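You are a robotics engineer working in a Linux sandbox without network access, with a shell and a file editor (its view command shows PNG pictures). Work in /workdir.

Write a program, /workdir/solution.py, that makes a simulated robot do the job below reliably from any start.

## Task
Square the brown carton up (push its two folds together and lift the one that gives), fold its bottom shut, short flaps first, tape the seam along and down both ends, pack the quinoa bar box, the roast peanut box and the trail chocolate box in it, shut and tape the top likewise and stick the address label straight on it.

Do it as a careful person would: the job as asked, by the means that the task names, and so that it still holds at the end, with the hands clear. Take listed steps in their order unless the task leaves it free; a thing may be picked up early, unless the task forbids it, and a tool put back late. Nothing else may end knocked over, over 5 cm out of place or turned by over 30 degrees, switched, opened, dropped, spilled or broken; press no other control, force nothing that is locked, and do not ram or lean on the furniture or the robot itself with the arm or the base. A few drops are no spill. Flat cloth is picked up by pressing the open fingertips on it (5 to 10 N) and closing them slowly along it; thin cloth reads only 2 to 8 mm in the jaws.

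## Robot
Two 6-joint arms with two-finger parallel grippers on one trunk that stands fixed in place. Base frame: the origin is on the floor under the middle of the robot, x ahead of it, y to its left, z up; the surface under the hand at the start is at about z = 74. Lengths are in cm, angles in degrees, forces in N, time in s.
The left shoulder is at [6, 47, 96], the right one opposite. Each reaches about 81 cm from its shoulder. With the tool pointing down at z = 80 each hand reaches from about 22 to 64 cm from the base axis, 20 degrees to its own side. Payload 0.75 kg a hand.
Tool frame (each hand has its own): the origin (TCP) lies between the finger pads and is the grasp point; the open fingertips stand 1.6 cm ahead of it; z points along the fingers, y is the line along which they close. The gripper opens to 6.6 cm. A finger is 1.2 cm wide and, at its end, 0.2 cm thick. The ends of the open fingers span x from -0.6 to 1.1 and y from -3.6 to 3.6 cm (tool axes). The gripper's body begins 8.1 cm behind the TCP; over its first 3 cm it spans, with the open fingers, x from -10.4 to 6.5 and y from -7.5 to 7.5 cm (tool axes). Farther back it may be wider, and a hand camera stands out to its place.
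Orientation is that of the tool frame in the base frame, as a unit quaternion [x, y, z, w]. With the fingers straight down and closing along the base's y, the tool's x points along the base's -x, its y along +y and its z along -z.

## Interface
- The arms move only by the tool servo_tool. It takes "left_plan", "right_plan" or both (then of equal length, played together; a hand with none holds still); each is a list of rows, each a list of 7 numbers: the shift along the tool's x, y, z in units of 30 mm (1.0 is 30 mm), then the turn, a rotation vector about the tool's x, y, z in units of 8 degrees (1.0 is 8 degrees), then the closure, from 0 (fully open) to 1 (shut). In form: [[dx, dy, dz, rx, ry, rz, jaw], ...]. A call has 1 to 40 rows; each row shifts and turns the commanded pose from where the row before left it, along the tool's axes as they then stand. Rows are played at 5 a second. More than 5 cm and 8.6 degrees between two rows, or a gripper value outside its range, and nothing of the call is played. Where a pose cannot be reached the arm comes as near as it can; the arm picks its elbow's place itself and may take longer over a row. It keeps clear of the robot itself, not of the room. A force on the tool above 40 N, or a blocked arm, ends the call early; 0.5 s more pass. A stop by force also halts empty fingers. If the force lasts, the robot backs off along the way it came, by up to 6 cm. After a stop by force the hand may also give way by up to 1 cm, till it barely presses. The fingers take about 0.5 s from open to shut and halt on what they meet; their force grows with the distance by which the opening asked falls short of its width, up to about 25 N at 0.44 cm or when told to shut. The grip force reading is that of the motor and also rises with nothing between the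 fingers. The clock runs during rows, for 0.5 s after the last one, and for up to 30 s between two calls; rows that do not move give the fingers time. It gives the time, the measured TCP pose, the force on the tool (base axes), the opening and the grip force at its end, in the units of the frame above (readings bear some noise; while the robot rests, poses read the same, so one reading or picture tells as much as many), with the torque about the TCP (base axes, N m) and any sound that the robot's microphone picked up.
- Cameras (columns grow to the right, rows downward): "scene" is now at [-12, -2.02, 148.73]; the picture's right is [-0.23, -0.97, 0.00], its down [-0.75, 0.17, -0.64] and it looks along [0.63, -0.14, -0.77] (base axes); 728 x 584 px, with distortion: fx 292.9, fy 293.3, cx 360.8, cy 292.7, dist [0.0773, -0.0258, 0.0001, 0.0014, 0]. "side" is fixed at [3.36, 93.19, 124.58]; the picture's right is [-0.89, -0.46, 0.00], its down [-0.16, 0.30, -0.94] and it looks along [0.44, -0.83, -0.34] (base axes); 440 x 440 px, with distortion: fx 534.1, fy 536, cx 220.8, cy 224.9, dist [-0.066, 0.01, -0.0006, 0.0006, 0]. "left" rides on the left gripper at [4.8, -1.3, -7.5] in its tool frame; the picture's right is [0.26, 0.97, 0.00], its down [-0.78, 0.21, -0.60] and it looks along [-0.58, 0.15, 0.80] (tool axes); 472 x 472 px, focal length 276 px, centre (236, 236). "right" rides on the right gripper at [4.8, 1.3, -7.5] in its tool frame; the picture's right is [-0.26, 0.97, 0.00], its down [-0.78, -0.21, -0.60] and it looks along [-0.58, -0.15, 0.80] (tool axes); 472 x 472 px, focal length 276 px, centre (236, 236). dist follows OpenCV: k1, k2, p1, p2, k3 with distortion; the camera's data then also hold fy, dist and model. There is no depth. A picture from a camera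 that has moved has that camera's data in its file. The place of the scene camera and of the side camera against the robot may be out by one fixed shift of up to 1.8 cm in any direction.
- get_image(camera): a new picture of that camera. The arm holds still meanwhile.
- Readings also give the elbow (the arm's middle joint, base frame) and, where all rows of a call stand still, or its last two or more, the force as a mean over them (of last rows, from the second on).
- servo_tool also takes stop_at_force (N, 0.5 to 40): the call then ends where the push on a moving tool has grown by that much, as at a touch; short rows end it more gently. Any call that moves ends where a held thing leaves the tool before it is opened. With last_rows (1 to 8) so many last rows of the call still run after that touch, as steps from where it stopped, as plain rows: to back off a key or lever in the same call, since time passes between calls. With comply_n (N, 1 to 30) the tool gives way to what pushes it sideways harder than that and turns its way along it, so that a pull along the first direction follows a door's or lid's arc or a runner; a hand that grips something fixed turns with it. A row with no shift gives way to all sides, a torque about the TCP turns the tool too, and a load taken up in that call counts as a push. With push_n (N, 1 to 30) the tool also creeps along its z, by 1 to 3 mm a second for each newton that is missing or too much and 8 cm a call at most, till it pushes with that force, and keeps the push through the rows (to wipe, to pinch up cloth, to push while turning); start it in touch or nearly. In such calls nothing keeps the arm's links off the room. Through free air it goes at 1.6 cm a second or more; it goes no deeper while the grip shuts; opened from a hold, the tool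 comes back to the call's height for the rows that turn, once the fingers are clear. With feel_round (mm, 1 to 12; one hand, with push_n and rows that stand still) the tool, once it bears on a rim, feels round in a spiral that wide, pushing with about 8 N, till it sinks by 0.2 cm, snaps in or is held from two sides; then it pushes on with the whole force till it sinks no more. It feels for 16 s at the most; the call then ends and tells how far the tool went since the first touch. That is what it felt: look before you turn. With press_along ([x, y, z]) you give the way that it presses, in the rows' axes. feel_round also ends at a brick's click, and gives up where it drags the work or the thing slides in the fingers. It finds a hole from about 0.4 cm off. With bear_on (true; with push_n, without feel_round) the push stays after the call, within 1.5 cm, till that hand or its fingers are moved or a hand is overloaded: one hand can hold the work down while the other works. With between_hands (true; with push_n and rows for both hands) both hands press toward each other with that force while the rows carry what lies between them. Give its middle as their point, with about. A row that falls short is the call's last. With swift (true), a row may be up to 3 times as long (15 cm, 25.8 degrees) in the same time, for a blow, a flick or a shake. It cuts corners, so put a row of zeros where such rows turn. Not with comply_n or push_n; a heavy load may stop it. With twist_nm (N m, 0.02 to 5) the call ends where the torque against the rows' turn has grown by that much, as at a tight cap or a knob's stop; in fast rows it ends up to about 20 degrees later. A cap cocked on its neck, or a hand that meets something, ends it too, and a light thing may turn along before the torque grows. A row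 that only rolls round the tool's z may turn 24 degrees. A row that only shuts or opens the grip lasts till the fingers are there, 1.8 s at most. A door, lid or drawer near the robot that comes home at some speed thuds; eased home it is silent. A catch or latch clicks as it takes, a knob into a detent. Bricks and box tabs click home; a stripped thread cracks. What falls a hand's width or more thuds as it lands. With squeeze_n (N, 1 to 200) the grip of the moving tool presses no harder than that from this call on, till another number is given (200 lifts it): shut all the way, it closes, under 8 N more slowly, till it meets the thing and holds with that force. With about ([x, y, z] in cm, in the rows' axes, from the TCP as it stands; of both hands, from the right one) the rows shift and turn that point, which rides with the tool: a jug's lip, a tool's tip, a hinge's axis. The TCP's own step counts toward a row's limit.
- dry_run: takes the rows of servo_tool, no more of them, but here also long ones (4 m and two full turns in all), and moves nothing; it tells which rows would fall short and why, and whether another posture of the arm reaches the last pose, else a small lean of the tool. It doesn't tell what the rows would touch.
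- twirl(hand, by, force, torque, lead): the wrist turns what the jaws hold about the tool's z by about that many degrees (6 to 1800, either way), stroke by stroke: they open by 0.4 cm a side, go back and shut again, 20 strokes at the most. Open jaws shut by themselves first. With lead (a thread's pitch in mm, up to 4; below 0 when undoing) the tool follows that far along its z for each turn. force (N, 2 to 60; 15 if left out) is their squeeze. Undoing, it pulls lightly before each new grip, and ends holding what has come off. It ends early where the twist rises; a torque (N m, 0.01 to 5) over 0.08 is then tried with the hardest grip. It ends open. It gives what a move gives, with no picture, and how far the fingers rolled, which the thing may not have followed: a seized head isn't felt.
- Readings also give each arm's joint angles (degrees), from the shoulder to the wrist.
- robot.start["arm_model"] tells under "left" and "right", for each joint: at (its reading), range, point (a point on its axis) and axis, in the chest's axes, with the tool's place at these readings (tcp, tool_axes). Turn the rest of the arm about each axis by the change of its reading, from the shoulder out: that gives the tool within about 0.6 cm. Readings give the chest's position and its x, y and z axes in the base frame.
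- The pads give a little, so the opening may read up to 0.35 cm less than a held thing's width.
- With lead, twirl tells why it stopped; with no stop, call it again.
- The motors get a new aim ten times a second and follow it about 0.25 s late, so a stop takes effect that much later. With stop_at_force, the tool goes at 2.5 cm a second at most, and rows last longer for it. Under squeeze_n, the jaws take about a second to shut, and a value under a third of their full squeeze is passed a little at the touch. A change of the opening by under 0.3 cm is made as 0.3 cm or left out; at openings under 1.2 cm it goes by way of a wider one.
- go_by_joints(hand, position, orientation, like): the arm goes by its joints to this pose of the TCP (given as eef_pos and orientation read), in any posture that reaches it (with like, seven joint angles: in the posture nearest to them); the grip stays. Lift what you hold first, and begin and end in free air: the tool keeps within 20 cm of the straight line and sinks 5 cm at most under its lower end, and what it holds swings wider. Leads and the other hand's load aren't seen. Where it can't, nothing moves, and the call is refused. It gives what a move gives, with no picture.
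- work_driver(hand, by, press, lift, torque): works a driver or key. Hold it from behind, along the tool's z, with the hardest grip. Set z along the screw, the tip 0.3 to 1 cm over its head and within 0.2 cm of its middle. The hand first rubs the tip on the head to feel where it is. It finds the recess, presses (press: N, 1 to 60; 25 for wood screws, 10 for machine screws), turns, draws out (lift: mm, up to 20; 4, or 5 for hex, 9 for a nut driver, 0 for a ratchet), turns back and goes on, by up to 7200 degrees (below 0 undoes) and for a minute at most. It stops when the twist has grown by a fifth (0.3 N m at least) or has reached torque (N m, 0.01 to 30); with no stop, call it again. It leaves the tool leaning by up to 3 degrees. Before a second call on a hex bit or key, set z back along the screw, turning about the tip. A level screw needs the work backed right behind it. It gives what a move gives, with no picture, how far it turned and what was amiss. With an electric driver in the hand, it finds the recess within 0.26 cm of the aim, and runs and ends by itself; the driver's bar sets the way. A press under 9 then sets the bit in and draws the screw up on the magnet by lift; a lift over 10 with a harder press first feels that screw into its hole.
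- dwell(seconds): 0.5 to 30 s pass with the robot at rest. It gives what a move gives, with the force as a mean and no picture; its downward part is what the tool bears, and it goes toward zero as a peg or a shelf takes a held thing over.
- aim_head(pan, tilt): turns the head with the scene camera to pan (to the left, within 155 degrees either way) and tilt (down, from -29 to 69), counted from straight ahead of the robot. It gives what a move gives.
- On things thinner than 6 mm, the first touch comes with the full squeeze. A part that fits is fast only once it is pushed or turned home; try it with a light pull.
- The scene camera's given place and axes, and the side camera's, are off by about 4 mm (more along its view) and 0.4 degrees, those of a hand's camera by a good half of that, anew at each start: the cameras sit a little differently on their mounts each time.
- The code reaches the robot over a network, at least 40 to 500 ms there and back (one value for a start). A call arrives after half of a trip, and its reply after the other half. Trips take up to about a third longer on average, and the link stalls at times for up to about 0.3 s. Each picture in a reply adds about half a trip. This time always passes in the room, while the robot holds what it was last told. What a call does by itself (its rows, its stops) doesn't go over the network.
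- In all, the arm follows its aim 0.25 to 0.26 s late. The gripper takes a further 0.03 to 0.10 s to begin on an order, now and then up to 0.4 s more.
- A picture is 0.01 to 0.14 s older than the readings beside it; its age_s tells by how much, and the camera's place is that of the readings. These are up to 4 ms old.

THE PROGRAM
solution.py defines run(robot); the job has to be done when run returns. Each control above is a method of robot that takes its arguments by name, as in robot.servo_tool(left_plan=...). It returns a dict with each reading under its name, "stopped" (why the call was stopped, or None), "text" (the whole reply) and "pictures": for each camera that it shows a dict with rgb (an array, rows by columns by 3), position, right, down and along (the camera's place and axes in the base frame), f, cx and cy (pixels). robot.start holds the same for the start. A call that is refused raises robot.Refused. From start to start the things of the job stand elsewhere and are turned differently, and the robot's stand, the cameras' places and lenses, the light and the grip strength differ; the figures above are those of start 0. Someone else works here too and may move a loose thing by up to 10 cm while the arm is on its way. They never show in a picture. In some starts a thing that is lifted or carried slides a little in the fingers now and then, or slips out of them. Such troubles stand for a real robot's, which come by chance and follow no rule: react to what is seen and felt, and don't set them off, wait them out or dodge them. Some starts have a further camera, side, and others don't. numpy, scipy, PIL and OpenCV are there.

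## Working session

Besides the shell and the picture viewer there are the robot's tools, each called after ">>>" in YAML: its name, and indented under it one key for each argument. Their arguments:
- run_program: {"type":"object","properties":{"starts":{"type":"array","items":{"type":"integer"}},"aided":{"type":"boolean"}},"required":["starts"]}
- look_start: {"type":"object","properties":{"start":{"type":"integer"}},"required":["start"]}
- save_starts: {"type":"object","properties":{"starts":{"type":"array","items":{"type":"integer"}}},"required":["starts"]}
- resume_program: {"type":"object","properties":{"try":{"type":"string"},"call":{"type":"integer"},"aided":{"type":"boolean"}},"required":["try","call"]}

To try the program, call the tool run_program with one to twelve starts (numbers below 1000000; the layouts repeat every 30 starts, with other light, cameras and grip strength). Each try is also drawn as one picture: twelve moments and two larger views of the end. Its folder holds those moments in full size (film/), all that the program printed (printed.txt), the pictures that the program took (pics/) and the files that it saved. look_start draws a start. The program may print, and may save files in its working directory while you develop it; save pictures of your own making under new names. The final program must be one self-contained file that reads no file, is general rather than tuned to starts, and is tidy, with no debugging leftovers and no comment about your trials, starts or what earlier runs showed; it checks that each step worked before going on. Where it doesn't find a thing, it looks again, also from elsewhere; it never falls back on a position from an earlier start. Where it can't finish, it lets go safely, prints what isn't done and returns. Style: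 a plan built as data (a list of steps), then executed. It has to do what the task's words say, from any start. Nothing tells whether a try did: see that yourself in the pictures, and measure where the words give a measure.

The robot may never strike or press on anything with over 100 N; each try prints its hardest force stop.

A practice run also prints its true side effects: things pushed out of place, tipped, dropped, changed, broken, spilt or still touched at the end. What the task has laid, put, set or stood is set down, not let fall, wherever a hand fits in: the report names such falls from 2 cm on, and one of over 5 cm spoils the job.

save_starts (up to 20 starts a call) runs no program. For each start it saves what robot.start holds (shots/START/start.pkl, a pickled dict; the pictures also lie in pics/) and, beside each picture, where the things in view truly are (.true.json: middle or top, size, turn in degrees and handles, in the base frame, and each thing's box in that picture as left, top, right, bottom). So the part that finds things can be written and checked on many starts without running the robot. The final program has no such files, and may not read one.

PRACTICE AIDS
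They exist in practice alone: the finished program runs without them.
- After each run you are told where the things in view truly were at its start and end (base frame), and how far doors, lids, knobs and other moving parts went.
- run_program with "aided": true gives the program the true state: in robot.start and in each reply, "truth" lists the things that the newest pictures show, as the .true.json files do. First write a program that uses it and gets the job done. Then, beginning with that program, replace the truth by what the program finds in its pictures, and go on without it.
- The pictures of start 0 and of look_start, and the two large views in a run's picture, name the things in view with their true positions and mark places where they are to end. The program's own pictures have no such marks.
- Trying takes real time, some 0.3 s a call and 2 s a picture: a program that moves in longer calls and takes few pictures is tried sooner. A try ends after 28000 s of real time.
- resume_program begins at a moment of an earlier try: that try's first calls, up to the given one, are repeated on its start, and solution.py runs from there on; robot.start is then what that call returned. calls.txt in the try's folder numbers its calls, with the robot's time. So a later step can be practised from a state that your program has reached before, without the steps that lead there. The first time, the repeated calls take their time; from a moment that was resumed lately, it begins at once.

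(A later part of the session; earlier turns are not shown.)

```bash
cd /workdir && sed -n 1,330p src/50_job.py
```

```text
# ---------------------------------------------------------------- the job

SURVEY = np.array([[0, -20, 152, 80, 38, -42], [18, -42, 152, -4, 26, 60], [58, -36, 162, -90, 30, 38],
                   [78, -4, 134, -62, 64, 96], [64, 0, 98, -20, 72, 70], [54, -16, 104, 4, 60, 72],
                   [50, -2, 106, 12, 56, 34], [50, 22, 60, -40, 74, -18]], float)
DOWN = frame(-Z, y=Y)
LYING = np.column_stack([-Y, Z, -X])
AJAR = 12       # least angle of the carton's walls at which a fingertip gets under the fold
SQUARED = 72    # least angle of its walls once it has been squared up
LEEWAY = 2.0    # how far beside the lying carton the fingertips come down
END = LONG / 2 + CARD
TAPE_SPOTS = np.array([(-END, -2.8), (-END, -1), *[(along, 0.4) for along in range(-10, 11, 2)], (END, -1), (END, -2.8)])

# Where the carton stands for each kind of work: how far in from the table's edge, and its y, for a near and for a far table.
SPOTS = {"folding": ((12, 12), (-13, -8.5)), "taping": ((9.5, 9.5), (-14.5, -12)),
         "rolling": ((11, 11), (-9, -8)), "packing": ((7.5, 6.5), (-1.5, 2.5))}


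class Job:
    def __init__(self, robot):
        self.robot, self.body = robot, Body(robot)
        self.left, self.right = self.body.arms
        self.head = np.zeros(6)     # error of the scene camera
        self.corner = None          # near left corner of the table
        self.things = {}            # Blocks of what stands on the table, by name
        self.carton = None          # the carton as last seen
        self.hoped = []             # where it may have been taken since
        self.flaps = np.zeros(8)    # the angles at which its flaps should rest
        self.home = None            # where the tape gun belongs
        self.gun_hold = None        # the gun's axes in the hand
        self.fresh_tape = False     # whether tape has been laid and not yet checked
        self.put_back = {}          # for each hand that carries something, how to set it down again
        self.attempt = 0

    # ------------------------------------------------------------ looking

    def look(self, arm=None):
        name = "scene" if arm is None else arm.side
        view = View(self.robot.get_image(camera=name)["pictures"][name], arm)
        return view.correct(self.head) if arm is None else view.correct(arm.mount, arm.zero)

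    def seek(self, name, fit):
        """Find a thing with the scene camera; failing that, look again, and then from above with each hand."""
        for arm in (None, None, *self.body.arms):
            if arm is not None:
                self.body.go(arm, *self.route(arm, Pose(MIRROR[arm.side] @ vec(30, -26, 110), DOWN, OPEN)))
            found = fit(self.look(arm))
            if arm is not None:
                self.withdraw(arm)
            if found is not None:
                return found
        raise Trouble(f"the {name} was not found")

    def on_table(self, view):
        return within(view, Block(self.corner + vec(21, -55, 2), 0, vec(42, 110, 4)))

    def find_box(self, name):
        """Look for one box; the others are noted where they show."""
        def fit(view):
            region = self.on_table(view) & ~within(view, self.things["gun"])
            boxes = {other: fit_box(view, other, region) for other in BOXES if other == name or other in self.things}
            self.things.update({other: box for other, box in boxes.items() if box is not None})
            return boxes[name]

        return self.seek(name, fit)

    def find_gun(self):
        """Find the tape gun; also tells which side it has up."""
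        def fit(view):
            fits = ((fit_gun(view, self.on_table(view), side), side) for side in (1, -1))
            return next((found for found in fits if found[0]), None)

        self.things["gun"], side = self.seek("tape gun", fit)
        return self.things["gun"], side

    def label_in(self, view):
        return fit_label(view, within(view, Block(self.corner + vec(26, -30, FEEDER[2]), 0, vec(30, 36, 0))))

    def find_label(self):
        label = self.seek("address label", self.label_in)
        self.things["label"], self.things["feeder"] = label, feeder_of(label)
        return label

    def find_carton(self):
        guesses = [guess._replace(wall=wall, flaps=self.flaps) for guess in [self.carton] + self.hoped
                   for wall in ((2, 14, 24, 40, 60, 78, 90) if guess.lying and guess.wall < SQUARED else (guess.wall,))]

        def fit(view):
            fits = []
            for radius, spin, enough in ((12, 24, 0.42), (24, 72, 0.34)):
                fits.append(fit_carton(view, guesses, radius, range(-spin, spin + 1, 4), self.corner[0]))
                found, seen = max(fits, key=lambda fit: fit[1])
                if seen > (enough if view.arm is None else 0.48):
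                    return found
            return None

        self.carton, self.hoped, self.body.stirred = self.seek("carton", fit), [], False
        self.things["carton"] = self.carton._replace(flaps=self.flaps).block()
        return self.carton

    def find_flat(self, beyond=0.0):
        """Find the lying carton; gives a spot at or beyond its left fold, the direction to the other fold and the angle of its walls."""
        carton = self.find_carton()
        along, half = carton.axes[:, 0], (LONG + WIDE * cos(carton.wall)) / 2
        return at_height(carton.middle - along * (half + beyond), TABLE), yaw_of(along), carton.wall

    def find_seam(self):
        """Find the upright carton, unless it has just been seen."""
        if not (self.find_carton() if self.body.stirred else self.carton).upper.any():
            raise Trouble("the carton is not upright")
        return self.carton.seam

    def glance(self, view):
        """Follow a slight shift of the shut carton while the hands are over it; tells whether it is still there."""
        found, seen = fit_carton(view, [self.carton._replace(flaps=np.where(self.carton.upper, 90, self.flaps))], 2, (-4, 0, 4), self.corner[0])
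        if seen > 0.3:
            self.carton = found
        return seen > 0.3

    def take_stock(self):
        self.corner = find_corner(self.look())
        gun, _ = self.find_gun()
        self.home = gun._replace(yaw=gun.yaw + np.clip(16 - self.gun_skew(gun), 0, 23))
        self.carton = Carton(self.corner + vec(17, -62, 0), LYING, 2)
        self.find_carton()
        self.find_label()
        for name in BOXES:
            self.find_box(name)

    # ------------------------------------------------------------ moving about

    def retreat(self):
        """After a trouble: ease off, come clear, set down what is still held and withdraw."""
        body = self.body
        body.relax()
        body.move({arm: [arm.pose] for arm in body.arms}, free=False)
        self.put_back = {arm: chore for arm, chore in self.put_back.items() if arm.opening > 1}
        for arm in body.arms:
            if arm not in self.put_back:
                arm.lever, gap = Z * TIP, max(arm.gap, 2.0)
                clear = [shifted(backed(arm.pose, back), Z * back / 6, gap) for back in (3, 6)]
                body.go(arm, Pose(gap=gap), Pose(), *[pose for pose in clear if reach(arm.side, [pose]) > 0], free=False)
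                self.withdraw(arm)
        for chore in list(self.put_back.values()):
            chore()

    def withdraw(self, *arms):
        """Lift the hands and take them out of the scene camera's way."""
        arms = arms or self.body.arms
        rests = {arm: Pose(MIRROR[arm.side] @ vec(30, -44 if arm is self.left else -62, 104), DOWN, OPEN) for arm in arms}
        arms = [arm for arm in arms if np.linalg.norm(arm.pose.p - rests[arm].p) > 3]
        if arms:
            self.body.move({arm: self.route(arm, rests[arm]) for arm in arms})

    def route(self, arm, pose, over=None):
        """Waypoints to a pose by way of a safe height."""
        over = self.ceiling() if over is None else over
        stops = [arm.pose, self.raised(arm, arm.pose, over), self.raised(arm, pose, over), pose]
        return [point for a, b in zip(stops, stops[1:]) for point in arm.leg(a, b)]

    def ceiling(self):
        return max([TABLE + 8] + [block.corners()[:, 2].max() for block in self.things.values()]) + 3

    @staticmethod
    def raised(arm, pose, over):
        """The pose lifted till the hand is above a height; drawn in or tipped down if that is out of reach."""
        inward = unit(at_height(MIRROR[arm.side] @ SHOULDER - pose.p, 0))
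        pivot = unit(np.cross(Z, pose.axes[:, 2]) + 1e-6)
        for tilt, pull in sorted(np.ndindex(5, 13), key=lambda change: 4 * change[0] + change[1]):
            high = Pose(pose.p + inward * pull, turn(pivot, 10 * tilt) @ pose.axes, pose.gap)
            high = shifted(high, Z * max(0.0, over - hand_points(high)[:, 2].min()))
            if reach(arm.side, [high]) > min(reach(arm.side, [pose]) - 1, 0):
                return high
        return pose

    def others(self, *names):
        return [block for name, block in self.things.items() if name not in names]

    def calibrate(self):
        self.robot.aim_head(pan=-12, tilt=47)
        self.withdraw()
        views = [self.look()]
        for k in range(len(SURVEY)):
            self.body.fly({arm: Pose(*forward(arm.side, SURVEY[(k + lead) % len(SURVEY)]), OPEN)
                           for arm, lead in ((self.left, 4), (self.right, 0))})
            views += [self.look(arm) for arm in self.body.arms]
        errors, agreeing, _ = solve_errors(views)
        if agreeing < 300:
            raise Trouble("the cameras do not agree")
        for arm, row in zip(self.body.arms, errors):
            arm.mount, arm.zero = row[:6], row[6:]
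        self.head = errors[2, :6]
        self.withdraw()

    # ------------------------------------------------------------ the small boxes

    def grip_for(self, name, pitches=(0, 12, -12, 24, -24)):
        """The most upright pose in which the left hand can take a box across its width, or None."""
        box = self.things[name]
        for pitch in pitches:
            for yaw in (wrap(box.yaw + 45, 180) - 45, wrap(box.yaw + 45, 180) + 135):
                grip = Pose(at_height(box.middle, box.middle[2] + box.size[2] / 2),
                            frame(heading(yaw, 90 - pitch), y=heading(yaw + 90)), OPEN)
                poses = [grip, backed(grip, 3), backed(grip, 6)]
                if reach("left", poses) > 3 and clearance(poses, self.others(name)) > 0.7:
                    return grip
        return None

    def slide_box(self, name, goal):
        """Draw a box over the table with two fingertips on its top."""
        box, options = self.things[name], []
        whole = at_height(goal - box.middle, 0)
        top = at_height(box.middle, TABLE + box.size[2]) - unit(whole) * 0.5
        for arm, way, yaw, lean in product(self.body.arms, (whole, 0.6 * whole), (box.yaw + 90, box.yaw - 90), (0, 15, -15, 30, -30, 42, -42)):
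            pose = tip_pose(top, frame(heading(yaw, 90 - lean), y=heading(yaw + 90)), 4.0)
            poses = [pose, backed(pose, 4), backed(pose, 8), shifted(pose, way), shifted(pose, way + 4 * Z)]
            room = min(clearance(poses, self.others(name) + [TABLETOP]), 2) * 8 + min(reach(arm.side, poses) - 3, 0) * 20
            options.append((room - abs(lean) / 10 - 2 * np.linalg.norm(whole - way), arm, way, pose))
        _, arm, way, pose = max(options, key=lambda option: option[0])
        self.body.go(arm, *self.route(arm, backed(pose, 8)), backed(pose, 2))
        self.body.go(arm, shifted(pose, -0.45 * Z), step=0.6)
        self.body.go(arm, shifted(pose, way * (1 + 0.6 / np.linalg.norm(way)) - 0.45 * Z), step=1.0, free=False)
        self.body.go(arm, shifted(arm.pose, Z), backed(arm.pose, 5), step=1.5, free=False)
        self.withdraw(arm)

    def take_box(self, name, *pitches):
        """Grip a box with the left hand and lift it a little."""
        arm = self.left
        for _ in range(6):
            self.find_box(name)
            grip = self.grip_for(name, *pitches)
            if grip is None:
                self.slide_box(name, self.open_spot(name, *pitches))
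                continue
            self.body.go(arm, *self.route(arm, backed(grip, 6)))
            view, box = self.look(arm), self.things[name]
            self.things[name] = box = fit_box(view, name, within(view, box._replace(size=box.size + vec(4, 4, 0)))) or box
            grip = self.grip_for(name, *pitches) or grip
            if np.linalg.norm((grip.p - box.middle)[:2]) < 1.5:
                self.body.go(arm, backed(grip, 6), backed(grip, 3.5), grip, step=1.0)
                self.body.go(arm, Pose(gap=0.0), squeeze_n=12)
                if abs(arm.opening - box.size[1]) < 0.6:
                    self.put_back[arm] = partial(self.set_down, grip)
                    self.body.go(arm, backed(grip, 4, 0.0), step=1.2, free=False)
                    return grip
                self.body.go(arm, Pose(gap=OPEN), Pose(), backed(grip, 6), free=False)
            self.withdraw(arm)
        raise Trouble(f"the {name} could not be picked up")

    def set_down(self, pose):
        """Stand the box in the left hand on the table."""
        arm = self.left
        self.body.go(arm, *self.route(arm, shifted(pose, 2 * Z, 0.0), self.ceiling() + 2))
        self.body.go(arm, pose._replace(gap=0.0), step=0.6)
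        self.put_back.pop(arm, None)
        self.body.go(arm, Pose(gap=OPEN), free=False)
        self.body.go(arm, backed(pose, 5, OPEN))
        self.withdraw(arm)

    def open_spot(self, name, *pitches):
        """The nearest free place to which a box can be slid so that the left hand can take it."""
        box = self.things[name]
        ways = [far * heading(yaw) for far in (4, 6, 8, 11, 14, 18) for yaw in (135, 160, 110, 180, 90, 60, 0, -135)]

        def handy(spot):
            self.things[name] = box._replace(middle=spot)
            grip, self.things[name] = self.grip_for(name, *pitches), box
            return grip is not None

        for shortfalls, way in product(((0, 1.5), (0.7,)), ways):
            spot, swept = box.middle + way, np.linspace(box.corners(), box.corners() + way, 6)[1:].reshape(-1, 3)
            safe = spot[0] > self.corner[0] + 4 and spot[1] < self.corner[1] - 3.5 and min(b.distance(swept).min() for b in self.others(name)) > 0.3
            if safe and all(handy(spot - short * unit(way)) for short in shortfalls):
                return spot
        raise Trouble(f"the {name} is out of reach")

    def set_aside(self, name, ahead, inset):
        """Clear the work area: put a box by the table's left edge."""
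        grip, arm, box = self.take_box(name), self.left, self.things[name]
        spin = turn(Z, wrap(-90 - yaw_of(np.cross(grip.axes[:, 1], Z))))
        middle = at_height(self.corner + vec(ahead, -inset, 0), box.middle[2])
        self.set_down(Pose(middle + spin @ (grip.p - box.middle), spin @ grip.axes))
        if np.linalg.norm(self.find_box(name).middle - middle) > 5:
            raise Trouble(f"the {name} is still in the way")

    def pack(self, name, along, floor):
        """Set a box down crosswise in the carton, so far along the seam and so high above the table."""
        body, arm = self.body, self.left
        rim, yaw = self.find_seam()
        if self.attempt and self.is_packed(name):
            return
        place = at_height(rim + heading(yaw) * along + heading(yaw + 90) * 1.3, TABLE + floor)
        over = Pose(at_height(place, rim[2] + 4), frame(heading(yaw + 90, 78), y=heading(yaw + 180)), 0.0)
        if reach("left", [over]) < 0:
            raise Trouble("the carton stands too far from the left hand")
        self.take_box(name, (12,))
        box = self.things[name]
        down = over._replace(p=place + Z * box.size[2])
        body.go(arm, *self.route(arm, over, self.ceiling() + 1))
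        body.go(arm, shifted(down, 3 * Z), step=1.2)
        body.go(arm, shifted(down, 0.2 * Z), step=0.6, free=False)
        del self.things[name], self.put_back[arm]
        body.go(arm, Pose(gap=box.size[1] + 0.6), Pose(), free=False)
        body.go(arm, shifted(down, 3 * Z, arm.gap), over._replace(gap=arm.gap), step=1.5, free=False)
        if not self.is_packed(name):
            raise Trouble(f"the {name} is not in the carton")

    def is_packed(self, name):
        """Look into the carton from above with the left hand."""
        arm, (rim, yaw) = self.left, self.carton.seam
        over = Pose(rim + 5 * Z + 1.3 * heading(yaw + 90), frame(heading(yaw + 90, 78), y=heading(yaw + 180)), arm.gap)
        if np.linalg.norm(arm.pose.p - over.p) > 5:
            self.body.go(arm, *self.route(arm, over))
        view = self.look(arm)
        self.withdraw(arm)
        contents = Block(at_height(rim, TABLE + 4), yaw, vec(LONG, WIDE, 8))
        packed = cover(view, np.cumsum(tinted(view.rgb, BOXES[name][1]), 1), contents.corners()) > 8
        if packed:
            self.things.pop(name, None)
        return packed

    # ------------------------------------------------------------ squaring the carton

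    def flat_spot(self):
        return vec(self.corner[0] + 8, min(self.corner[1] - 32, -2), TABLE)

    def draw_flat(self):
        """Slide the flat carton to where both hands reach its folds."""
        body, goal = self.body, self.flat_spot()
```

```bash
cd /workdir && sed -n 330,600p src/50_job.py
```

```text
        body, goal = self.body, self.flat_spot()

        def press(arm, fold, yaw, up=0.0, push=np.zeros(3)):
            axes, gap = (frame(heading(-82, 45), x=-Z), 0.0) if arm is self.left else (frame(-Z, y=-heading(yaw)), OPEN)
            return tip_pose(fold + heading(yaw) * spots[arm] + Z * (1.2 + up), axes, gap, push)

        for _ in range(5):
            fold, yaw, angle = self.find_flat()
            if angle > AJAR or np.linalg.norm(fold - goal) < 2.5 and abs(yaw + 90) < 6:
                return
            spots = {self.left: 2, self.right: 29}
            if reach("left", [press(self.left, fold, yaw, up) for up in (0, 5)]) < 2 or clearance([press(self.left, fold, yaw)], self.others("carton")) < 1:
                spots = {self.right: 19}
            self.hoped = [Carton(goal - Y * (LONG + WIDE) / 2, LYING, 2)]
            body.move({arm: self.route(arm, press(arm, fold, yaw, 2)) for arm in spots})
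            body.move({arm: [press(arm, fold, yaw), press(arm, fold, yaw, 0, -6 * Z)] for arm in spots}, step=0.6)
            body.insist({arm: [press(arm, fold + (goal - fold) * t, yaw - (yaw + 90) * t, 0, -6 * Z) for t in (0.3, 0.7, 1, 1)] for arm in spots},
                        normal=Z, step=1.5, swing=3)
            body.relax()
            body.move({arm: [press(arm, goal, -90), press(arm, goal, -90, 5)] for arm in spots}, step=1.5, free=False)
            self.withdraw()
        raise Trouble("the flat carton could not be moved into place")

    def meet_folds(self, stop, lift, along):
        """Bring the hands down beside the two folds; the right one slides the carton up to the left one."""
        beside = {self.left: shifted(stop, -0.1 * along), self.right: shifted(lift, 2 * LEEWAY * along)}
        self.body.move({arm: self.route(arm, shifted(pose, 2 * Z)) for arm, pose in beside.items()})
        self.body.move({arm: [beside[arm], beside[arm]._replace(push=pose.push * Z), pose._replace(push=pose.push * Z), pose]
                        for arm, pose in zip(beside, (stop, lift))}, step=0.55)

    def open_flat(self):
        """Push the folds together and lift the right one.  Sliding on the table sets each fingertip's edge on its crease."""
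        body, left, right = self.body, self.left, self.right
        fold, yaw, angle = self.find_flat(LEEWAY)
        along = heading(yaw)
        if angle > AJAR:
            return

        def stop(force):
            return tip_pose(fold - 0.1 * along + 0.2 * Z, frame(heading(yaw, 45), y=-Z), 0.0, force * along - 4 * Z)

        def lift(angle, force, down=0.0):
            return tip_pose(fold + along * (LONG + 0.3 + WIDE * cos(angle)) + Z * WIDE * sin(angle),
                            frame(heading(yaw + 180, 45), x=-Z), OPEN, -along * force - Z * down)

        def play(*stages):
            body.move({left: [stop(force) for _, force in stages], right: [lift(*stage) for stage in stages]}, step=0.7, free=False)

        self.meet_folds(stop(8), lift(max(angle, 2), 9, 3), along)
        play((10, 9), (16, 16), (24, 20))
        play((32, 12), (40, 8), (58, 6))
        body.wait(6)
        play((45, 4), (30, 0))
        body.move({left: [shifted(stop(0), Z - 3 * along)], right: [shifted(lift(25, 0), 3 * along)]}, step=1.0, free=False)
        self.withdraw()

    def square_up(self):
        """Raise the right fold well past square and hold it there, so that the tube stays square."""
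        body, left, right = self.body, self.left, self.right
        fold, yaw, start = self.find_flat(LEEWAY)
        along = heading(yaw)
        if start < AJAR:
            raise Trouble("the carton has not opened")

        def stop(force):
            return tip_pose(fold - 0.3 * along + 0.55 * Z, frame(heading(yaw, 45), x=-Z), OPEN, force * (along - 0.6 * Z))

        def lift(angle, force=0.0, down=0.0):
            """One finger's pad bears on the fold and the other fingertip on the upper wall."""
            axes, slope = frame(heading(yaw + 180, 74), y=-along), max(angle, 74)
            corner = fold + along * (LONG + CARD * sin(angle) + WIDE * cos(angle)) + Z * (2 * CARD + WIDE * sin(angle))
            pad = corner - OPEN * cos(74) * (Z + along * cos(slope) / sin(slope))
            return tip_pose(pad + axes[:, 1] * OPEN / 2, axes, OPEN, -along * force - Z * down)

        self.meet_folds(stop(4), shifted(lift(start), 0.3 * Z), along)
        rise = [(angle, 5, max(angle - 55, 0) / 4) for angle in range(int(start) + 8, 81, 8)] + [(86, 3, 16)]
        body.move({left: [stop(4)], right: [lift(*stage) for stage in rise]}, step=1.0, free=False)
        body.wait(4)
        body.go(left, shifted(stop(0), Z - 5 * along), shifted(stop(0), 12 * Z - 16 * along), free=False)
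        body.go(right, *[lift(*stage) for stage in ((95, 3, 16), (105, 2, 12), (115, 1, 9), (125, 0, 7), (135, 0, 6))], step=1.0, free=False)
        body.wait(10)
        body.go(right, *[lift(angle, 0, max(angle - 100, 0) / 6) for angle in range(125, 84, -10)], backed(lift(85), 4), step=1.0, free=False)
        self.things["carton"] = Block(fold + along * 11 + Z * 7.7, yaw, vec(22.7, 25, 15.4))
        self.withdraw()
        if self.find_carton().wall < SQUARED:
            raise Trouble("the carton does not stay square")

    # ------------------------------------------------------------ carrying the carton

    def bearing(self, arm, stations, face, spot):
        """The best way for a hand to bear on a wall at every station, as a pose in the carton's axes."""
        blocks, options = self.others("carton") + [TABLETOP, TRUNK], []
        half = abs(face) @ vec(LONG, WIDE, DEEP) / 2 + CARD
        for phase in range(0, 360, 30):
            across = turn(face, phase) @ Z
            for tilt in (12, 24, 36):
                for flip in (1, -1):
                    axes = frame(across * sin(tilt) - face * cos(tilt), x=flip * across)
                    grip = tip_pose(spot + face * (half + 0.6 * sin(tilt)), axes, 0.0)
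                    poses = [place.holds(backed(grip, 3)) for place in (stations[0], stations[-1])]
                    poses[1:1] = [place.holds(grip) for place in stations]
                    joints = np.array([inverse(arm.side, *pose[:2]) for pose in poses])
                    room = min((joints - LOWEST).min(), (HIGHEST - joints).min(), 12)
                    if room > 0 and abs(np.diff(joints, axis=0)).max() < 45:
                        travel = abs(np.diff(joints, axis=0)).max()
                        options.append((room + 6 * min(clearance(poses, blocks), 2.5) - travel / 4 - tilt / 6, grip))
        if not options:
            raise Trouble(f"the {arm.side} hand cannot follow the carton")
        return max(options, key=lambda option: option[0])[1]

    def carry(self, stations, spot):
        """Hold the carton between the hands by its long walls and take it through stations."""
        side, squeeze = Y * np.sign(stations[0].axes[1, 1]), 9
        faces = {self.left: side, self.right: -side}
        grips = {arm: self.bearing(arm, stations, face, spot) for arm, face in faces.items()}

        def at(place, force=0.0, off=0.0):
            return {arm: place.holds(shifted(grip, faces[arm] * off)._replace(push=-faces[arm] * force))
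                    for arm, grip in grips.items()}

        def play(*stages, **options):
            self.body.move({arm: [stage[arm] for stage in stages] for arm in grips}, **options)

        self.hoped = stations[-1:]
        self.body.move({arm: self.route(arm, pose) for arm, pose in at(stations[0], off=3).items()})
        play(at(stations[0]), at(stations[0], squeeze), step=0.7)
        play(*[at(place, squeeze) for place in stations[1:]], step=1.2, swing=4, free=False)
        play(at(stations[-1]), at(stations[-1], off=3), step=0.8, free=False)
        self.check_turned(stations[-1])

    def check_turned(self, goal):
        self.things["carton"] = goal.block()
        self.withdraw()
        if self.find_carton().axes[2] @ goal.axes[2] < 0.7:
            raise Trouble("the carton has not turned")

    def stand_up(self):
        """Take the lying tube by its upper bottom flap and turn it so that its bottom is up."""
        body, arm, carton = self.body, self.right, self.find_carton()
        if not carton.lying:
            return
        stations = [Carton(place.middle - 4 * Y * sin(18 * k), turn(Z, np.interp(k, [3, 9], [0, -96])) @ place.axes, place.wall)
                    for k, place in enumerate(carton.way_to(self.spot("packing"), turn(Z, -90)))]
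        grip = Pose(heading(carton.wall) * WIDE / 2 + vec(0, CARD / 2, DEEP / 2 + FLAP - 2.2), frame(-Z, x=X) @ turn(Y, -18), 0.0)
        first, *poses = [place.holds(grip) for place in stations[:1] + stations[3:]]
        first = first._replace(axes=turn(carton.axes[:, 0], -18) @ first.axes)      # pitched, so that the hand clears the trunk
        body.go(arm, *self.route(arm, backed(first, 5, OPEN)))
        body.go(arm, first._replace(gap=OPEN), step=1.0)
        body.go(arm, Pose(gap=0.0), squeeze_n=20)
        self.hoped = stations[-1:]
        body.go(arm, *poses, step=1.0, swing=3, free=False)
        body.go(arm, Pose(gap=OPEN), free=False)
        body.go(arm, backed(poses[-1], 5, OPEN))
        self.check_turned(stations[-1])

    def turn_over(self):
        """Roll the carton onto an end wall and from there onto its taped bottom."""
        carton = self.find_carton()
        near = -np.sign(carton.axes[1, 1])
        upright = turn(Z, -8) @ np.diag([-near, -near, 1.0])
        if carton.axes[2, 2] > 0.7:
            self.carry(carton.way_to(self.spot("rolling"), turn(heading(82), 90) @ upright), near * 6 * X + 0.8 * Z)
        if self.carton.axes[2, 2] > -0.7:
            self.carry(self.carton.way_to(self.spot("packing"), turn(heading(82), 180) @ upright), -3.8 * Z)

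    def spot(self, work):
        ahead, y = (np.interp(self.corner[0], [27, 32.5], pair) for pair in SPOTS[work])
        return vec(self.corner[0] + ahead, min(y, self.corner[1] - 25.2), 0)

    # ------------------------------------------------------------ flaps

    def upper_flaps(self, short):
        """The numbers of two upper flaps, left and right."""
        carton = self.carton
        leftward = np.array([-Y, Y, X, -X]) @ carton.axes.T @ heading(carton.seam[1] - (0 if short else 90))
        return carton.upper.argmax() + np.array([leftward.argmax(), leftward.argmin()])

    def check_flaps(self, short, angles, slack):
        """See that the flaps on the left and on the right have not stopped short of given angles."""
        numbers = self.upper_flaps(short)
        travel, self.flaps[numbers] = angles - self.flaps[numbers], angles
        seen = self.find_carton().flaps[numbers]
        short_by = (angles - seen) * np.sign(travel)
        sprung = (slack < np.minimum(short_by, abs(travel))) & (short_by < abs(travel) + 12)
        if sprung.any() and self.attempt < 2:
            self.flaps[numbers] = np.where(sprung, seen, angles)
            raise Trouble("a flap has sprung back")

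    def swing(self, spot, seam, slack):
        """Take the carton by a long flap and set it on a spot with its seam in a given direction."""
        body, arm, (rim, yaw) = self.body, self.right, self.find_seam()
        spot, (left, right) = at_height(self.spot(spot), rim[2]), self.flaps[self.upper_flaps(False)]
        side, angle, gap = ("right", right, OPEN) if right < 25 else ("left", left, 3.0)

        def miss(rim, yaw):
            return max(np.linalg.norm(rim - spot), abs(yaw - seam) / 2.4)

        def way(flip, skew):
            return [flap_pinch(side, rim + (spot - rim) * t, yaw + (seam - yaw) * t, angle, flip, 0, skew) for t in np.linspace(0, 1, 7)]

        def room(style):
            return min(reach("right", [backed(pose, back) for pose in way(*style) for back in (0, 5)]), 6) - abs(style[1]) / 10

        if miss(rim, yaw) < slack - self.attempt / 2 or self.carton.flaps[self.upper_flaps(False)].min() > 70:
            return
        poses = way(*max(product((1, -1), range(-30, 31, 10)), key=room))
        body.go(arm, *self.route(arm, backed(poses[0], 5, gap)))
        body.go(arm, poses[0]._replace(gap=gap), step=1.2)
        body.go(arm, Pose(gap=0.0), squeeze_n=14)
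        self.hoped = [self.carton._replace(middle=spot, axes=turn(Z, seam - yaw) @ self.carton.axes)]
        body.go(arm, *[shifted(pose, 0.8 * Z) for pose in poses], poses[-1], step=1.2, swing=4, free=False)
        body.go(arm, Pose(gap=gap), free=False)
        body.go(arm, backed(poses[-1], 5, gap))
        self.withdraw(arm)
        if miss(*self.find_seam()) > slack:
            raise Trouble("the carton did not come along")

    def bend(self, left, right):
        """Pinch each long flap, hold it at a first angle till it sets and let go at a second."""
        body, (rim, yaw) = self.body, self.find_seam()
        angles = {arm: (now, *then) for arm, now, then in zip(body.arms, self.flaps[self.upper_flaps(False)], (left, right))}

        def pinch(arm, stage, style, gap=0.0, back=0.0):
            return backed(flap_pinch(arm.side, rim, yaw, np.interp(stage, [0, 1, 2], angles[arm]), *style), back, gap)

        def room(arm, style):
            return reach(arm.side, [pinch(arm, stage, style, back=4.5 * (stage in (0, 2))) for stage in np.linspace(0, 2, 25)])

        def play(stages, gap=0.0, back=0.0, **options):
            body.move({arm: [pinch(arm, stage, styles[arm], gap, back) for stage in stages] for arm in body.arms}, **options)

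        staggers = [{arm: max(((1, along), (-1, along)), key=lambda style: room(arm, style)) for arm, along in zip(body.arms, stagger)}
                    for stagger in ((7, -1), (-1, 7))]
        styles = max(staggers, key=lambda option: min(room(arm, option[arm]) for arm in body.arms))
        body.move({arm: self.route(arm, pinch(arm, 0, styles[arm], OPEN, 4.5)) for arm in body.arms})
        play([0], OPEN, step=1.2)
        play([0], squeeze_n=200)
        play(np.linspace(0, 1, 9), step=0.8, swing=3, free=False)
        body.wait(10)
        play(np.linspace(1, 2, 4), step=0.8, swing=3, free=False)
        play([2], OPEN, free=False)
        play([2], OPEN, 4.5, step=1.5)
        self.withdraw()
        self.check_flaps(False, (left[1], right[1]), 20)

    def face_flaps(self, short, astride=None):
        """Bring the hands beside two opposite flaps; gives a function that turns {arm: stages of flap_press} into paths."""
        rim, yaw = self.find_seam()
        presses = {arm: flap_press(arm.side, rim, yaw, short, arm is astride) for arm in self.body.arms}
        self.body.move({arm: self.route(arm, press(0, 0, 3)) for arm, press in presses.items()})
        return lambda stages: {arm: [presses[arm](*stage) for stage in way] for arm, way in stages.items()}

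    def break_crease(self, paths, folding, backing, stance):
        """Fold one flap level against the other hand; stance gives that hand's stage for a share of the thrust."""
        for angle in range(10, 91, 10):
            folding.strain[0] *= np.interp(angle, [50, 70], [1, 0])      # the soft waist would shoot ahead as the flap gives
            self.body.insist(paths({folding: [(angle,)], backing: [stance(max(cos(angle), 0))]}), step=0.8, swing=4)
            if folding.lag @ unit(folding.goal.push) > 2.2:
                raise Trouble("a flap is stuck")

    def fold_upright(self, paths, folding, backing, radius):
        """Fold one flap while the other hand backs the carton at a distance above the opposite crease."""
        self.body.move(paths({folding: [(0, 0, 2), (0, 0, 2), (0, 0)], backing: [(0, 0, 2), (0, 0, 2, radius), (0, 0, 0, radius)]}), step=0.8)
        self.break_crease(paths, folding, backing, lambda share: (0, share, 0, radius))

    def splay(self, attempt=None):
        """Lean the long flaps outward, so that they do not pinch the short ones; if given an attempt, only then."""
        if attempt in (None, self.attempt):
            self.swing("packing", 174, 3.5)
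            self.bend((-24, -10), (-24, -10))
```

```bash
cd /workdir && sed -n 600,810p src/50_job.py; cat src/80_plan.py
```

```text
    def fold_short(self, side, radius):
        """Break the crease of one short flap; the other hand backs the carton so far above its rim."""
        body = self.body
        folding, backing = body.arms if side == "left" else body.arms[::-1]
        paths = self.face_flaps(True)
        self.fold_upright(paths, folding, backing, radius)
        body.wait(10)
        body.relax()
        body.move(paths({folding: [(80, 0.4), (50, 0), (50, 0, 2)],
                         backing: [(0, 0.2, 0, radius), (0, 0, 0, radius), (0, 0, 2, radius)]}), step=0.8, free=False)
        self.withdraw()
        self.check_flaps(True, (54 * (side == "left"), 54), 22)

    def set_short(self):
        """Hold both short flaps well down in the carton, so that they spring back to level."""
        body, paths = self.body, self.face_flaps(True)
        body.move(paths({arm: [(30, 0, 2), (60, 0, 2), (60, 0)] for arm in body.arms}), step=1.0)
        body.insist(paths({arm: [(angle, min(1, (angle - 60) / 25)) for angle in np.linspace(60, 145, 9)[1:]] for arm in body.arms}), step=0.8)
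        body.wait(12)
        body.relax()
        body.move(paths({arm: [(angle, 0) for angle in range(135, 94, -10)] + [(90, 0, 2)] for arm in body.arms}), step=0.8, free=False)
        self.withdraw()
        self.check_flaps(True, (88, 88), 14)

    def fold_long(self):
        """Fold one long flap, which presses the short ones level, then the other; hold both till they set."""
        body = self.body
        first, second = body.arms if self.attempt % 2 else body.arms[::-1]
        paths = self.face_flaps(False, first)
        self.fold_upright(paths, first, second, 3.0)
        body.relax()
        body.move(paths({first: [(90, 1.8)], second: [(0, 0, 1.5, 3.0), (0, 0, 1.5), (0, 0)]}), step=0.8, free=False)
        self.break_crease(paths, second, first, lambda share: (90, 1.8, 0, None, share))
        body.relax()
        body.move(paths({arm: [(90, 1.4)] for arm in body.arms}), free=False)
        body.wait(12)
        body.move(paths({arm: [(90, 0), (75, 0), (60, 0), (50, 0, 0.5), (50, 0, 2.5)] for arm in body.arms}), step=0.8, free=False)
        self.withdraw()
        self.check_flaps(False, (53, 53), 17)

    # ------------------------------------------------------------ taping

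    @staticmethod
    def gun_grip(gun):
        return Pose(gun.middle + gun.axes @ GUN_GRIP, frame(heading(gun.yaw, 52), y=-gun.axes[:, 1]), OPEN)

    @staticmethod
    def gun_skew(gun):
        """By how much the gun points to the left of the right arm; the wrist needs some to take it from behind."""
        return wrap(gun.yaw - yaw_of(gun.middle - SHOULDER))

    def lay_gun_ready(self):
        """If the hand cannot take the gun as it lies, bring it round by its handle."""
        for _ in range(4):
            (gun, side), home = self.find_gun(), self.home
            if side < 0 or abs(wrap(gun.yaw - home.yaw)) > 45 or np.linalg.norm(gun.middle - home.middle) > 15:
                self.fetch_gun(gun, side)
            elif self.gun_skew(gun) < min(13, self.gun_skew(home) - 4) or reach("right", [self.gun_grip(gun)]) < 1:
                way = [Block(gun.middle + (home.middle - gun.middle) * t, gun.yaw + wrap(home.yaw - gun.yaw) * t, GUN) for t in np.linspace(0, 1.05, 4)]
                self.lead_gun([handle_grip(place.middle + place.axes @ vec(-6, -1.8, 0.3), place.yaw, 85) for place in way])
            else:
                return
        raise Trouble("the tape gun does not lie ready to hand")

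    def fetch_gun(self, gun, side):
        """Lift a fallen gun by the end of its handle till it hangs, stand it on its nose and lay it down at home, hub up."""
        home, grip = self.home, vec(-8.5, -1.8, 0)
        handle, spot = gun.middle + gun.axes @ (grip * vec(1, side, 1)), vec(48, home.middle[1], TABLE)
        facing = home.yaw + wrap(gun.yaw + 90 * (1 - side) - home.yaw)
        laying = (0, 31, 40), (0, 24, 40), (-5, 21, 48), (-9, 17, 62), (-9, 11, 76), (-6, 3.5, 80)      # ahead, up, pitch

        def way(flip, pitch, laps):
            stations = [(handle, facing, pitch), (handle + 4 * Z, facing, pitch)]
            stations += [(spot + 31 * Z, yaw, 90) for yaw in np.linspace(facing + 360 * laps, home.yaw, 7)]
            stations += [(spot + home.axes @ vec(ahead, 0, up), home.yaw, slope) for ahead, up, slope in laying]
            return [handle_grip(*station, flip) for station in stations + [(home.middle + home.axes @ vec(-10, -1.8, 0.6), home.yaw, 80)]]

        def room(poses):
            joints = np.array([inverse("right", *pose[:2]) for pose in poses])
            return (min(reach("right", poses + [backed(poses[0], 6)]), 15) - abs(np.diff(joints, axis=0)).max() / 10
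                    + 10 * min(clearance(poses[:2], self.others("gun")), 2) - 20 * poses[0].axes[2, 2])

        self.lead_gun(max((way(*style) for style in product((1, -1), range(50, 131, 10), (0, 1, -1))), key=room))

    def lead_gun(self, poses):
        """Grip the gun's handle at the first of some poses and let go at the last."""
        body, arm = self.body, self.right
        body.go(arm, *self.route(arm, backed(poses[0], 6, OPEN)))
        body.go(arm, poses[0]._replace(gap=OPEN), step=1.0)
        body.go(arm, Pose(gap=0.0), squeeze_n=200)
        body.go(arm, *poses, step=1.0, swing=3, free=False)
        body.go(arm, Pose(gap=OPEN), Pose(), backed(poses[-1], 6, OPEN), free=False)
        self.withdraw(arm)

    def gun_lift(self, gun):
        """Joint angles with the gun just above a place, and high above it."""
        low = shifted(self.gun_grip(gun), 2.5 * Z)
        q = inverse("right", *low[:2])
        high = vec(min(low.p[0] - 5, self.corner[0] + 19), low.p[1], low.p[2] + 20)
        return q, np.r_[inverse("right", high, low.axes)[:3], q[3:]]

    def gun_approach(self, gun):
        """Joint angles with the open hand high above the gun, and just behind its handle."""
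        grip = self.gun_grip(gun)
        q = inverse("right", *backed(grip, 7)[:2])
        return np.r_[inverse("right", grip.p + vec(-5, 0, 22.5), grip.axes)[:3], q[3:]], q

    def take_gun(self):
        body, arm, (gun, _) = self.body, self.right, self.find_gun()
        body.go(arm, *arm.through(self.gun_approach(gun)[0]))
        view = self.look(arm)
        gun = fit_gun(view, within(view, gun._replace(size=gun.size + vec(20, 20, 0)))) or gun
        grip = self.gun_grip(gun)
        body.go(arm, *arm.through(self.gun_approach(gun)[1]))
        body.go(arm, grip, step=1.0)
        body.go(arm, Pose(gap=0.0), squeeze_n=200)
        if abs(arm.opening - 2.2) > 0.5:
            raise Trouble("the tape gun is not in the hand")
        self.put_back[arm] = self.put_gun
        self.gun_hold = grip.axes.T @ gun.axes @ turn(Y, 10)        # it tips till its handle meets the palm
        arm.lever = self.gun_hold @ (ROLLER - GUN_GRIP)
        body.go(arm, *arm.through(*self.gun_lift(gun)), step=1.5, free=False)

    def put_gun(self):
        body, arm, grip = self.body, self.right, self.gun_grip(self.home)
        low = self.carton.seam[0][2] + 8 - (arm.pose.p + arm.pose.axes @ arm.lever)[2]
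        if low > 1:
            body.go(arm, self.raised(arm, arm.pose, hand_points(arm.pose)[:, 2].min() + low), step=1.5)
        body.go(arm, *arm.through(self.gun_lift(self.home)[1]))
        body.go(arm, *arm.through(self.gun_lift(self.home)[0]), step=2)
        body.go(arm, grip._replace(gap=0.0), step=0.5, free=False)
        arm.lever = Z * TIP
        self.put_back.pop(arm, None)
        body.go(arm, grip._replace(gap=0.0), Pose(gap=OPEN), Pose(), backed(grip, 7), step=1.5, free=False)
        body.go(arm, *arm.through(self.gun_approach(self.home)[0]))
        self.things["gun"] = self.home
        self.withdraw(arm)

    def tape(self):
        """Tape the seam and down both ends; the left hand holds the flaps and the carton down."""
        if self.fresh_tape:
            return
        body, left, (rim, yaw) = self.body, self.left, self.find_seam()
        body.go(left, *self.route(left, straddle(rim, yaw, 6), rim[2] + 7))
        body.go(left, straddle(rim, yaw, 3.5, 4), straddle(rim, yaw, 0, 10), straddle(rim, yaw, 0, 19), step=0.7)
        if not self.glance(self.look()) or left.lag[2] < -1.5:
            raise Trouble("the flaps are not held shut")
        self.take_gun()
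        run = TapeRun(self)
        run.far_half()
        body.go(left, straddle(rim, yaw), straddle(rim, yaw, 3), steady(rim, yaw, 3), steady(rim, yaw), steady(rim, yaw, 0, 19), step=1.0, free=False)
        run.near_half()
        self.flaps[self.carton.upper], self.fresh_tape = 90, True
        body.go(left, steady(rim, yaw), steady(rim, yaw, 4), free=False)
        self.withdraw(left)
        self.put_gun()

    def check_tape(self):
        """Look at the seam and the near end, and with the right hand at the seam and the far end."""
        self.fresh_tape = False
        arm, (rim, yaw) = self.right, self.find_seam()
        way, across = heading(yaw), heading(yaw + 90)
        spots = rim + TAPE_SPOTS @ [way, Z]
        near = taped(self.look(), spots[2:], across)
        self.body.go(arm, *self.route(arm, Pose(rim - 18 * way + 3 * Z, frame(-Z + 0.25 * X + 0.13 * way, x=-way), OPEN)))
        far = taped(self.look(arm), spots[:-2], across)
        self.withdraw(arm)
        if not np.r_[far[:2], far[2:] | near[:-2], near[-2:]].all():
            raise Trouble("the tape has gaps")

    # ------------------------------------------------------------ the label

    def stick_label(self):
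        """Peel the label off its feeder and lay it along the seam; the right hand holds it while the left lets go, then smooths it."""
        body, left, right = self.body, self.left, self.right
        (rim, seam), label = self.find_seam(), self.find_label()
        patch = Block(rim + heading(seam - 90) * 3.1 + 0.45 * Z, seam - 180, LABEL)

        def room(skew):
            grips = [label_grip(where, skew, up, 3.0) for where in (label, patch) for up in (0, 4, 11)]
            poses = grips + [backed(grip, 4) for grip in grips[::3]]
            return min(reach("left", poses) / 3, clearance(poses[:3] + poses[6:7], self.others("label", "feeder")), 1.8) - abs(skew) / 100

        def press(along, force=0.0, up=0.0):
            return tip_pose(patch.middle + patch.axes[:, 0] * along + Z * (0.2 + up), frame(heading(seam, 70), x=-Z), 4.0, -Z * force)

        def dabs(*places):
            return [press(along, force, up) for along in places for force, up in ((0, 0.7), (0, 0), (8, 0), (8, 0), (0, 0))]

        skew = max(range(-20, 75, 3), key=room)
        body.go(left, *self.route(left, backed(label_grip(label, skew, 0, 3.0), 4)))
        body.go(left, label_grip(label, skew, 0, 3.0), step=0.8)
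        body.go(left, Pose(gap=0.0), squeeze_n=200)
        body.go(left, *[label_grip(label, skew, up) for up in (1, 2, 3, 4, 5, 6.5, 11)], step=0.6, swing=3, free=False)
        body.go(left, *left.leg(left.pose, label_grip(patch, skew, 10)), step=2)
        if self.label_in(self.look()):
            raise Trouble("the label has stayed on its feeder")
        body.go(left, *[label_grip(patch, skew, up) for up in (6.5, 5, 4)], step=0.6, swing=3)
        body.go(left, *[label_grip(patch, skew, up) for up in (3, 2, 1, 0.2)], step=0.4, swing=3, free=False)
        body.go(right, *self.route(right, press(4.9, 0, 3)))
        body.go(right, *dabs(4.9, 3.5, 2.1, 0.7)[:-1], step=0.6)
        loose, out = label_grip(patch, skew, 0.5, 1.2), 3 * heading(seam)
        body.go(left, loose, Pose(), free=False)
        body.go(left, shifted(loose, out), step=0.4, free=False)
        body.go(left, shifted(backed(loose, 5), 2 * Z + out), free=False)
        body.go(right, press(0.7), press(0.7, 0, 0.7), *dabs(-0.7, -2.1, -3.5, -4.9), press(-4.9, 0, 3), step=0.6, free=False)
        self.withdraw()
        if not printed_on(self.look(), patch):
            raise Trouble("the label is not on the carton")


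# ---------------------------------------------------------------- the plan

def closing(end):
    """The steps that shut and tape the carton's upper end."""
    to_fold, to_tape = (Job.swing, "folding", 91, 2.5), (Job.swing, "taping", 138)
    return [
        (f"fold the {end}'s right short flap", [(Job.splay, 2), to_fold, (Job.fold_short, "right", 3.0)]),
        (f"fold the {end}'s left short flap", [(Job.splay, 2), to_fold, (Job.fold_short, "left", -0.8)]),
        (f"press the {end}'s short flaps down", [to_fold, (Job.set_short,)]),
        (f"turn the carton for taping the {end}", [(*to_tape, 2.0)]),
        (f"fold the {end}'s long flaps", [(Job.fold_long,)]),
        (f"tape the {end}", [(*to_tape, 2.8), (Job.lay_gun_ready,), (Job.tape,), (Job.check_tape,)]),
    ]


def plan():
    """The steps: what each achieves, and its actions.  An action checks its result, and a step that fails is begun again."""
    quinoa, peanut, chocolate = "quinoa bar box", "roast peanut box", "trail chocolate box"
    to_pack = (Job.swing, "packing", 174, 2.5)
    return [
        ("line up the cameras with the arms", [(Job.calibrate,)]),
        ("find the things", [(Job.take_stock,)]),
        *[(f"move the {name} out of the way", [(Job.set_aside, name, ahead, inset)])
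          for name, ahead, inset in ((peanut, 5, 5), (quinoa, 14.5, 5), (chocolate, 24, 6))],
        ("square the carton up", [(Job.draw_flat,), (Job.open_flat,), (Job.square_up,)]),
        ("stand it bottom up", [(Job.stand_up,)]),
        ("splay the bottom's long flaps", [(Job.splay,)]),
        *closing("bottom"),
        ("turn the carton over", [(Job.turn_over,)]),
        ("spread the top flaps", [to_pack, (Job.bend, (-20, -10), (-72, -41))]),
        *[(f"pack the {name}", [to_pack, (Job.pack, name, along, floor)])
          for name, along, floor in ((quinoa, 2.75, 0.7), (peanut, -2.85, 0.7), (chocolate, 0, 4.5))],
        ("raise the top flaps", [to_pack, (Job.bend, (-10, -10), (10, -10))]),
        *closing("top"),
        ("stick the address label on", [(Job.stick_label,)]),
    ]


def carry_out(job, actions):
    """Try a step up to four times; gives None once it has worked, else the last trouble."""
    troubles, last = (Trouble, job.robot.Refused), None
    for job.attempt in range(4):
        try:
            for action, *arguments in actions:
                action(job, *arguments)
            return None
        except troubles as trouble:
            last = trouble
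        for _ in range(3):
            with suppress(*troubles):
                job.retreat()
                break
    return last


def run(robot):
    job, steps = Job(robot), plan()
    for number, (_, actions) in enumerate(steps):
        trouble = carry_out(job, actions)
        if trouble is not None:
            print(f"Stopped because {trouble}.  Not done: {'; '.join(what for what, _ in steps[number:])}.")
            return
    print("The carton is packed, taped and labelled.")
```

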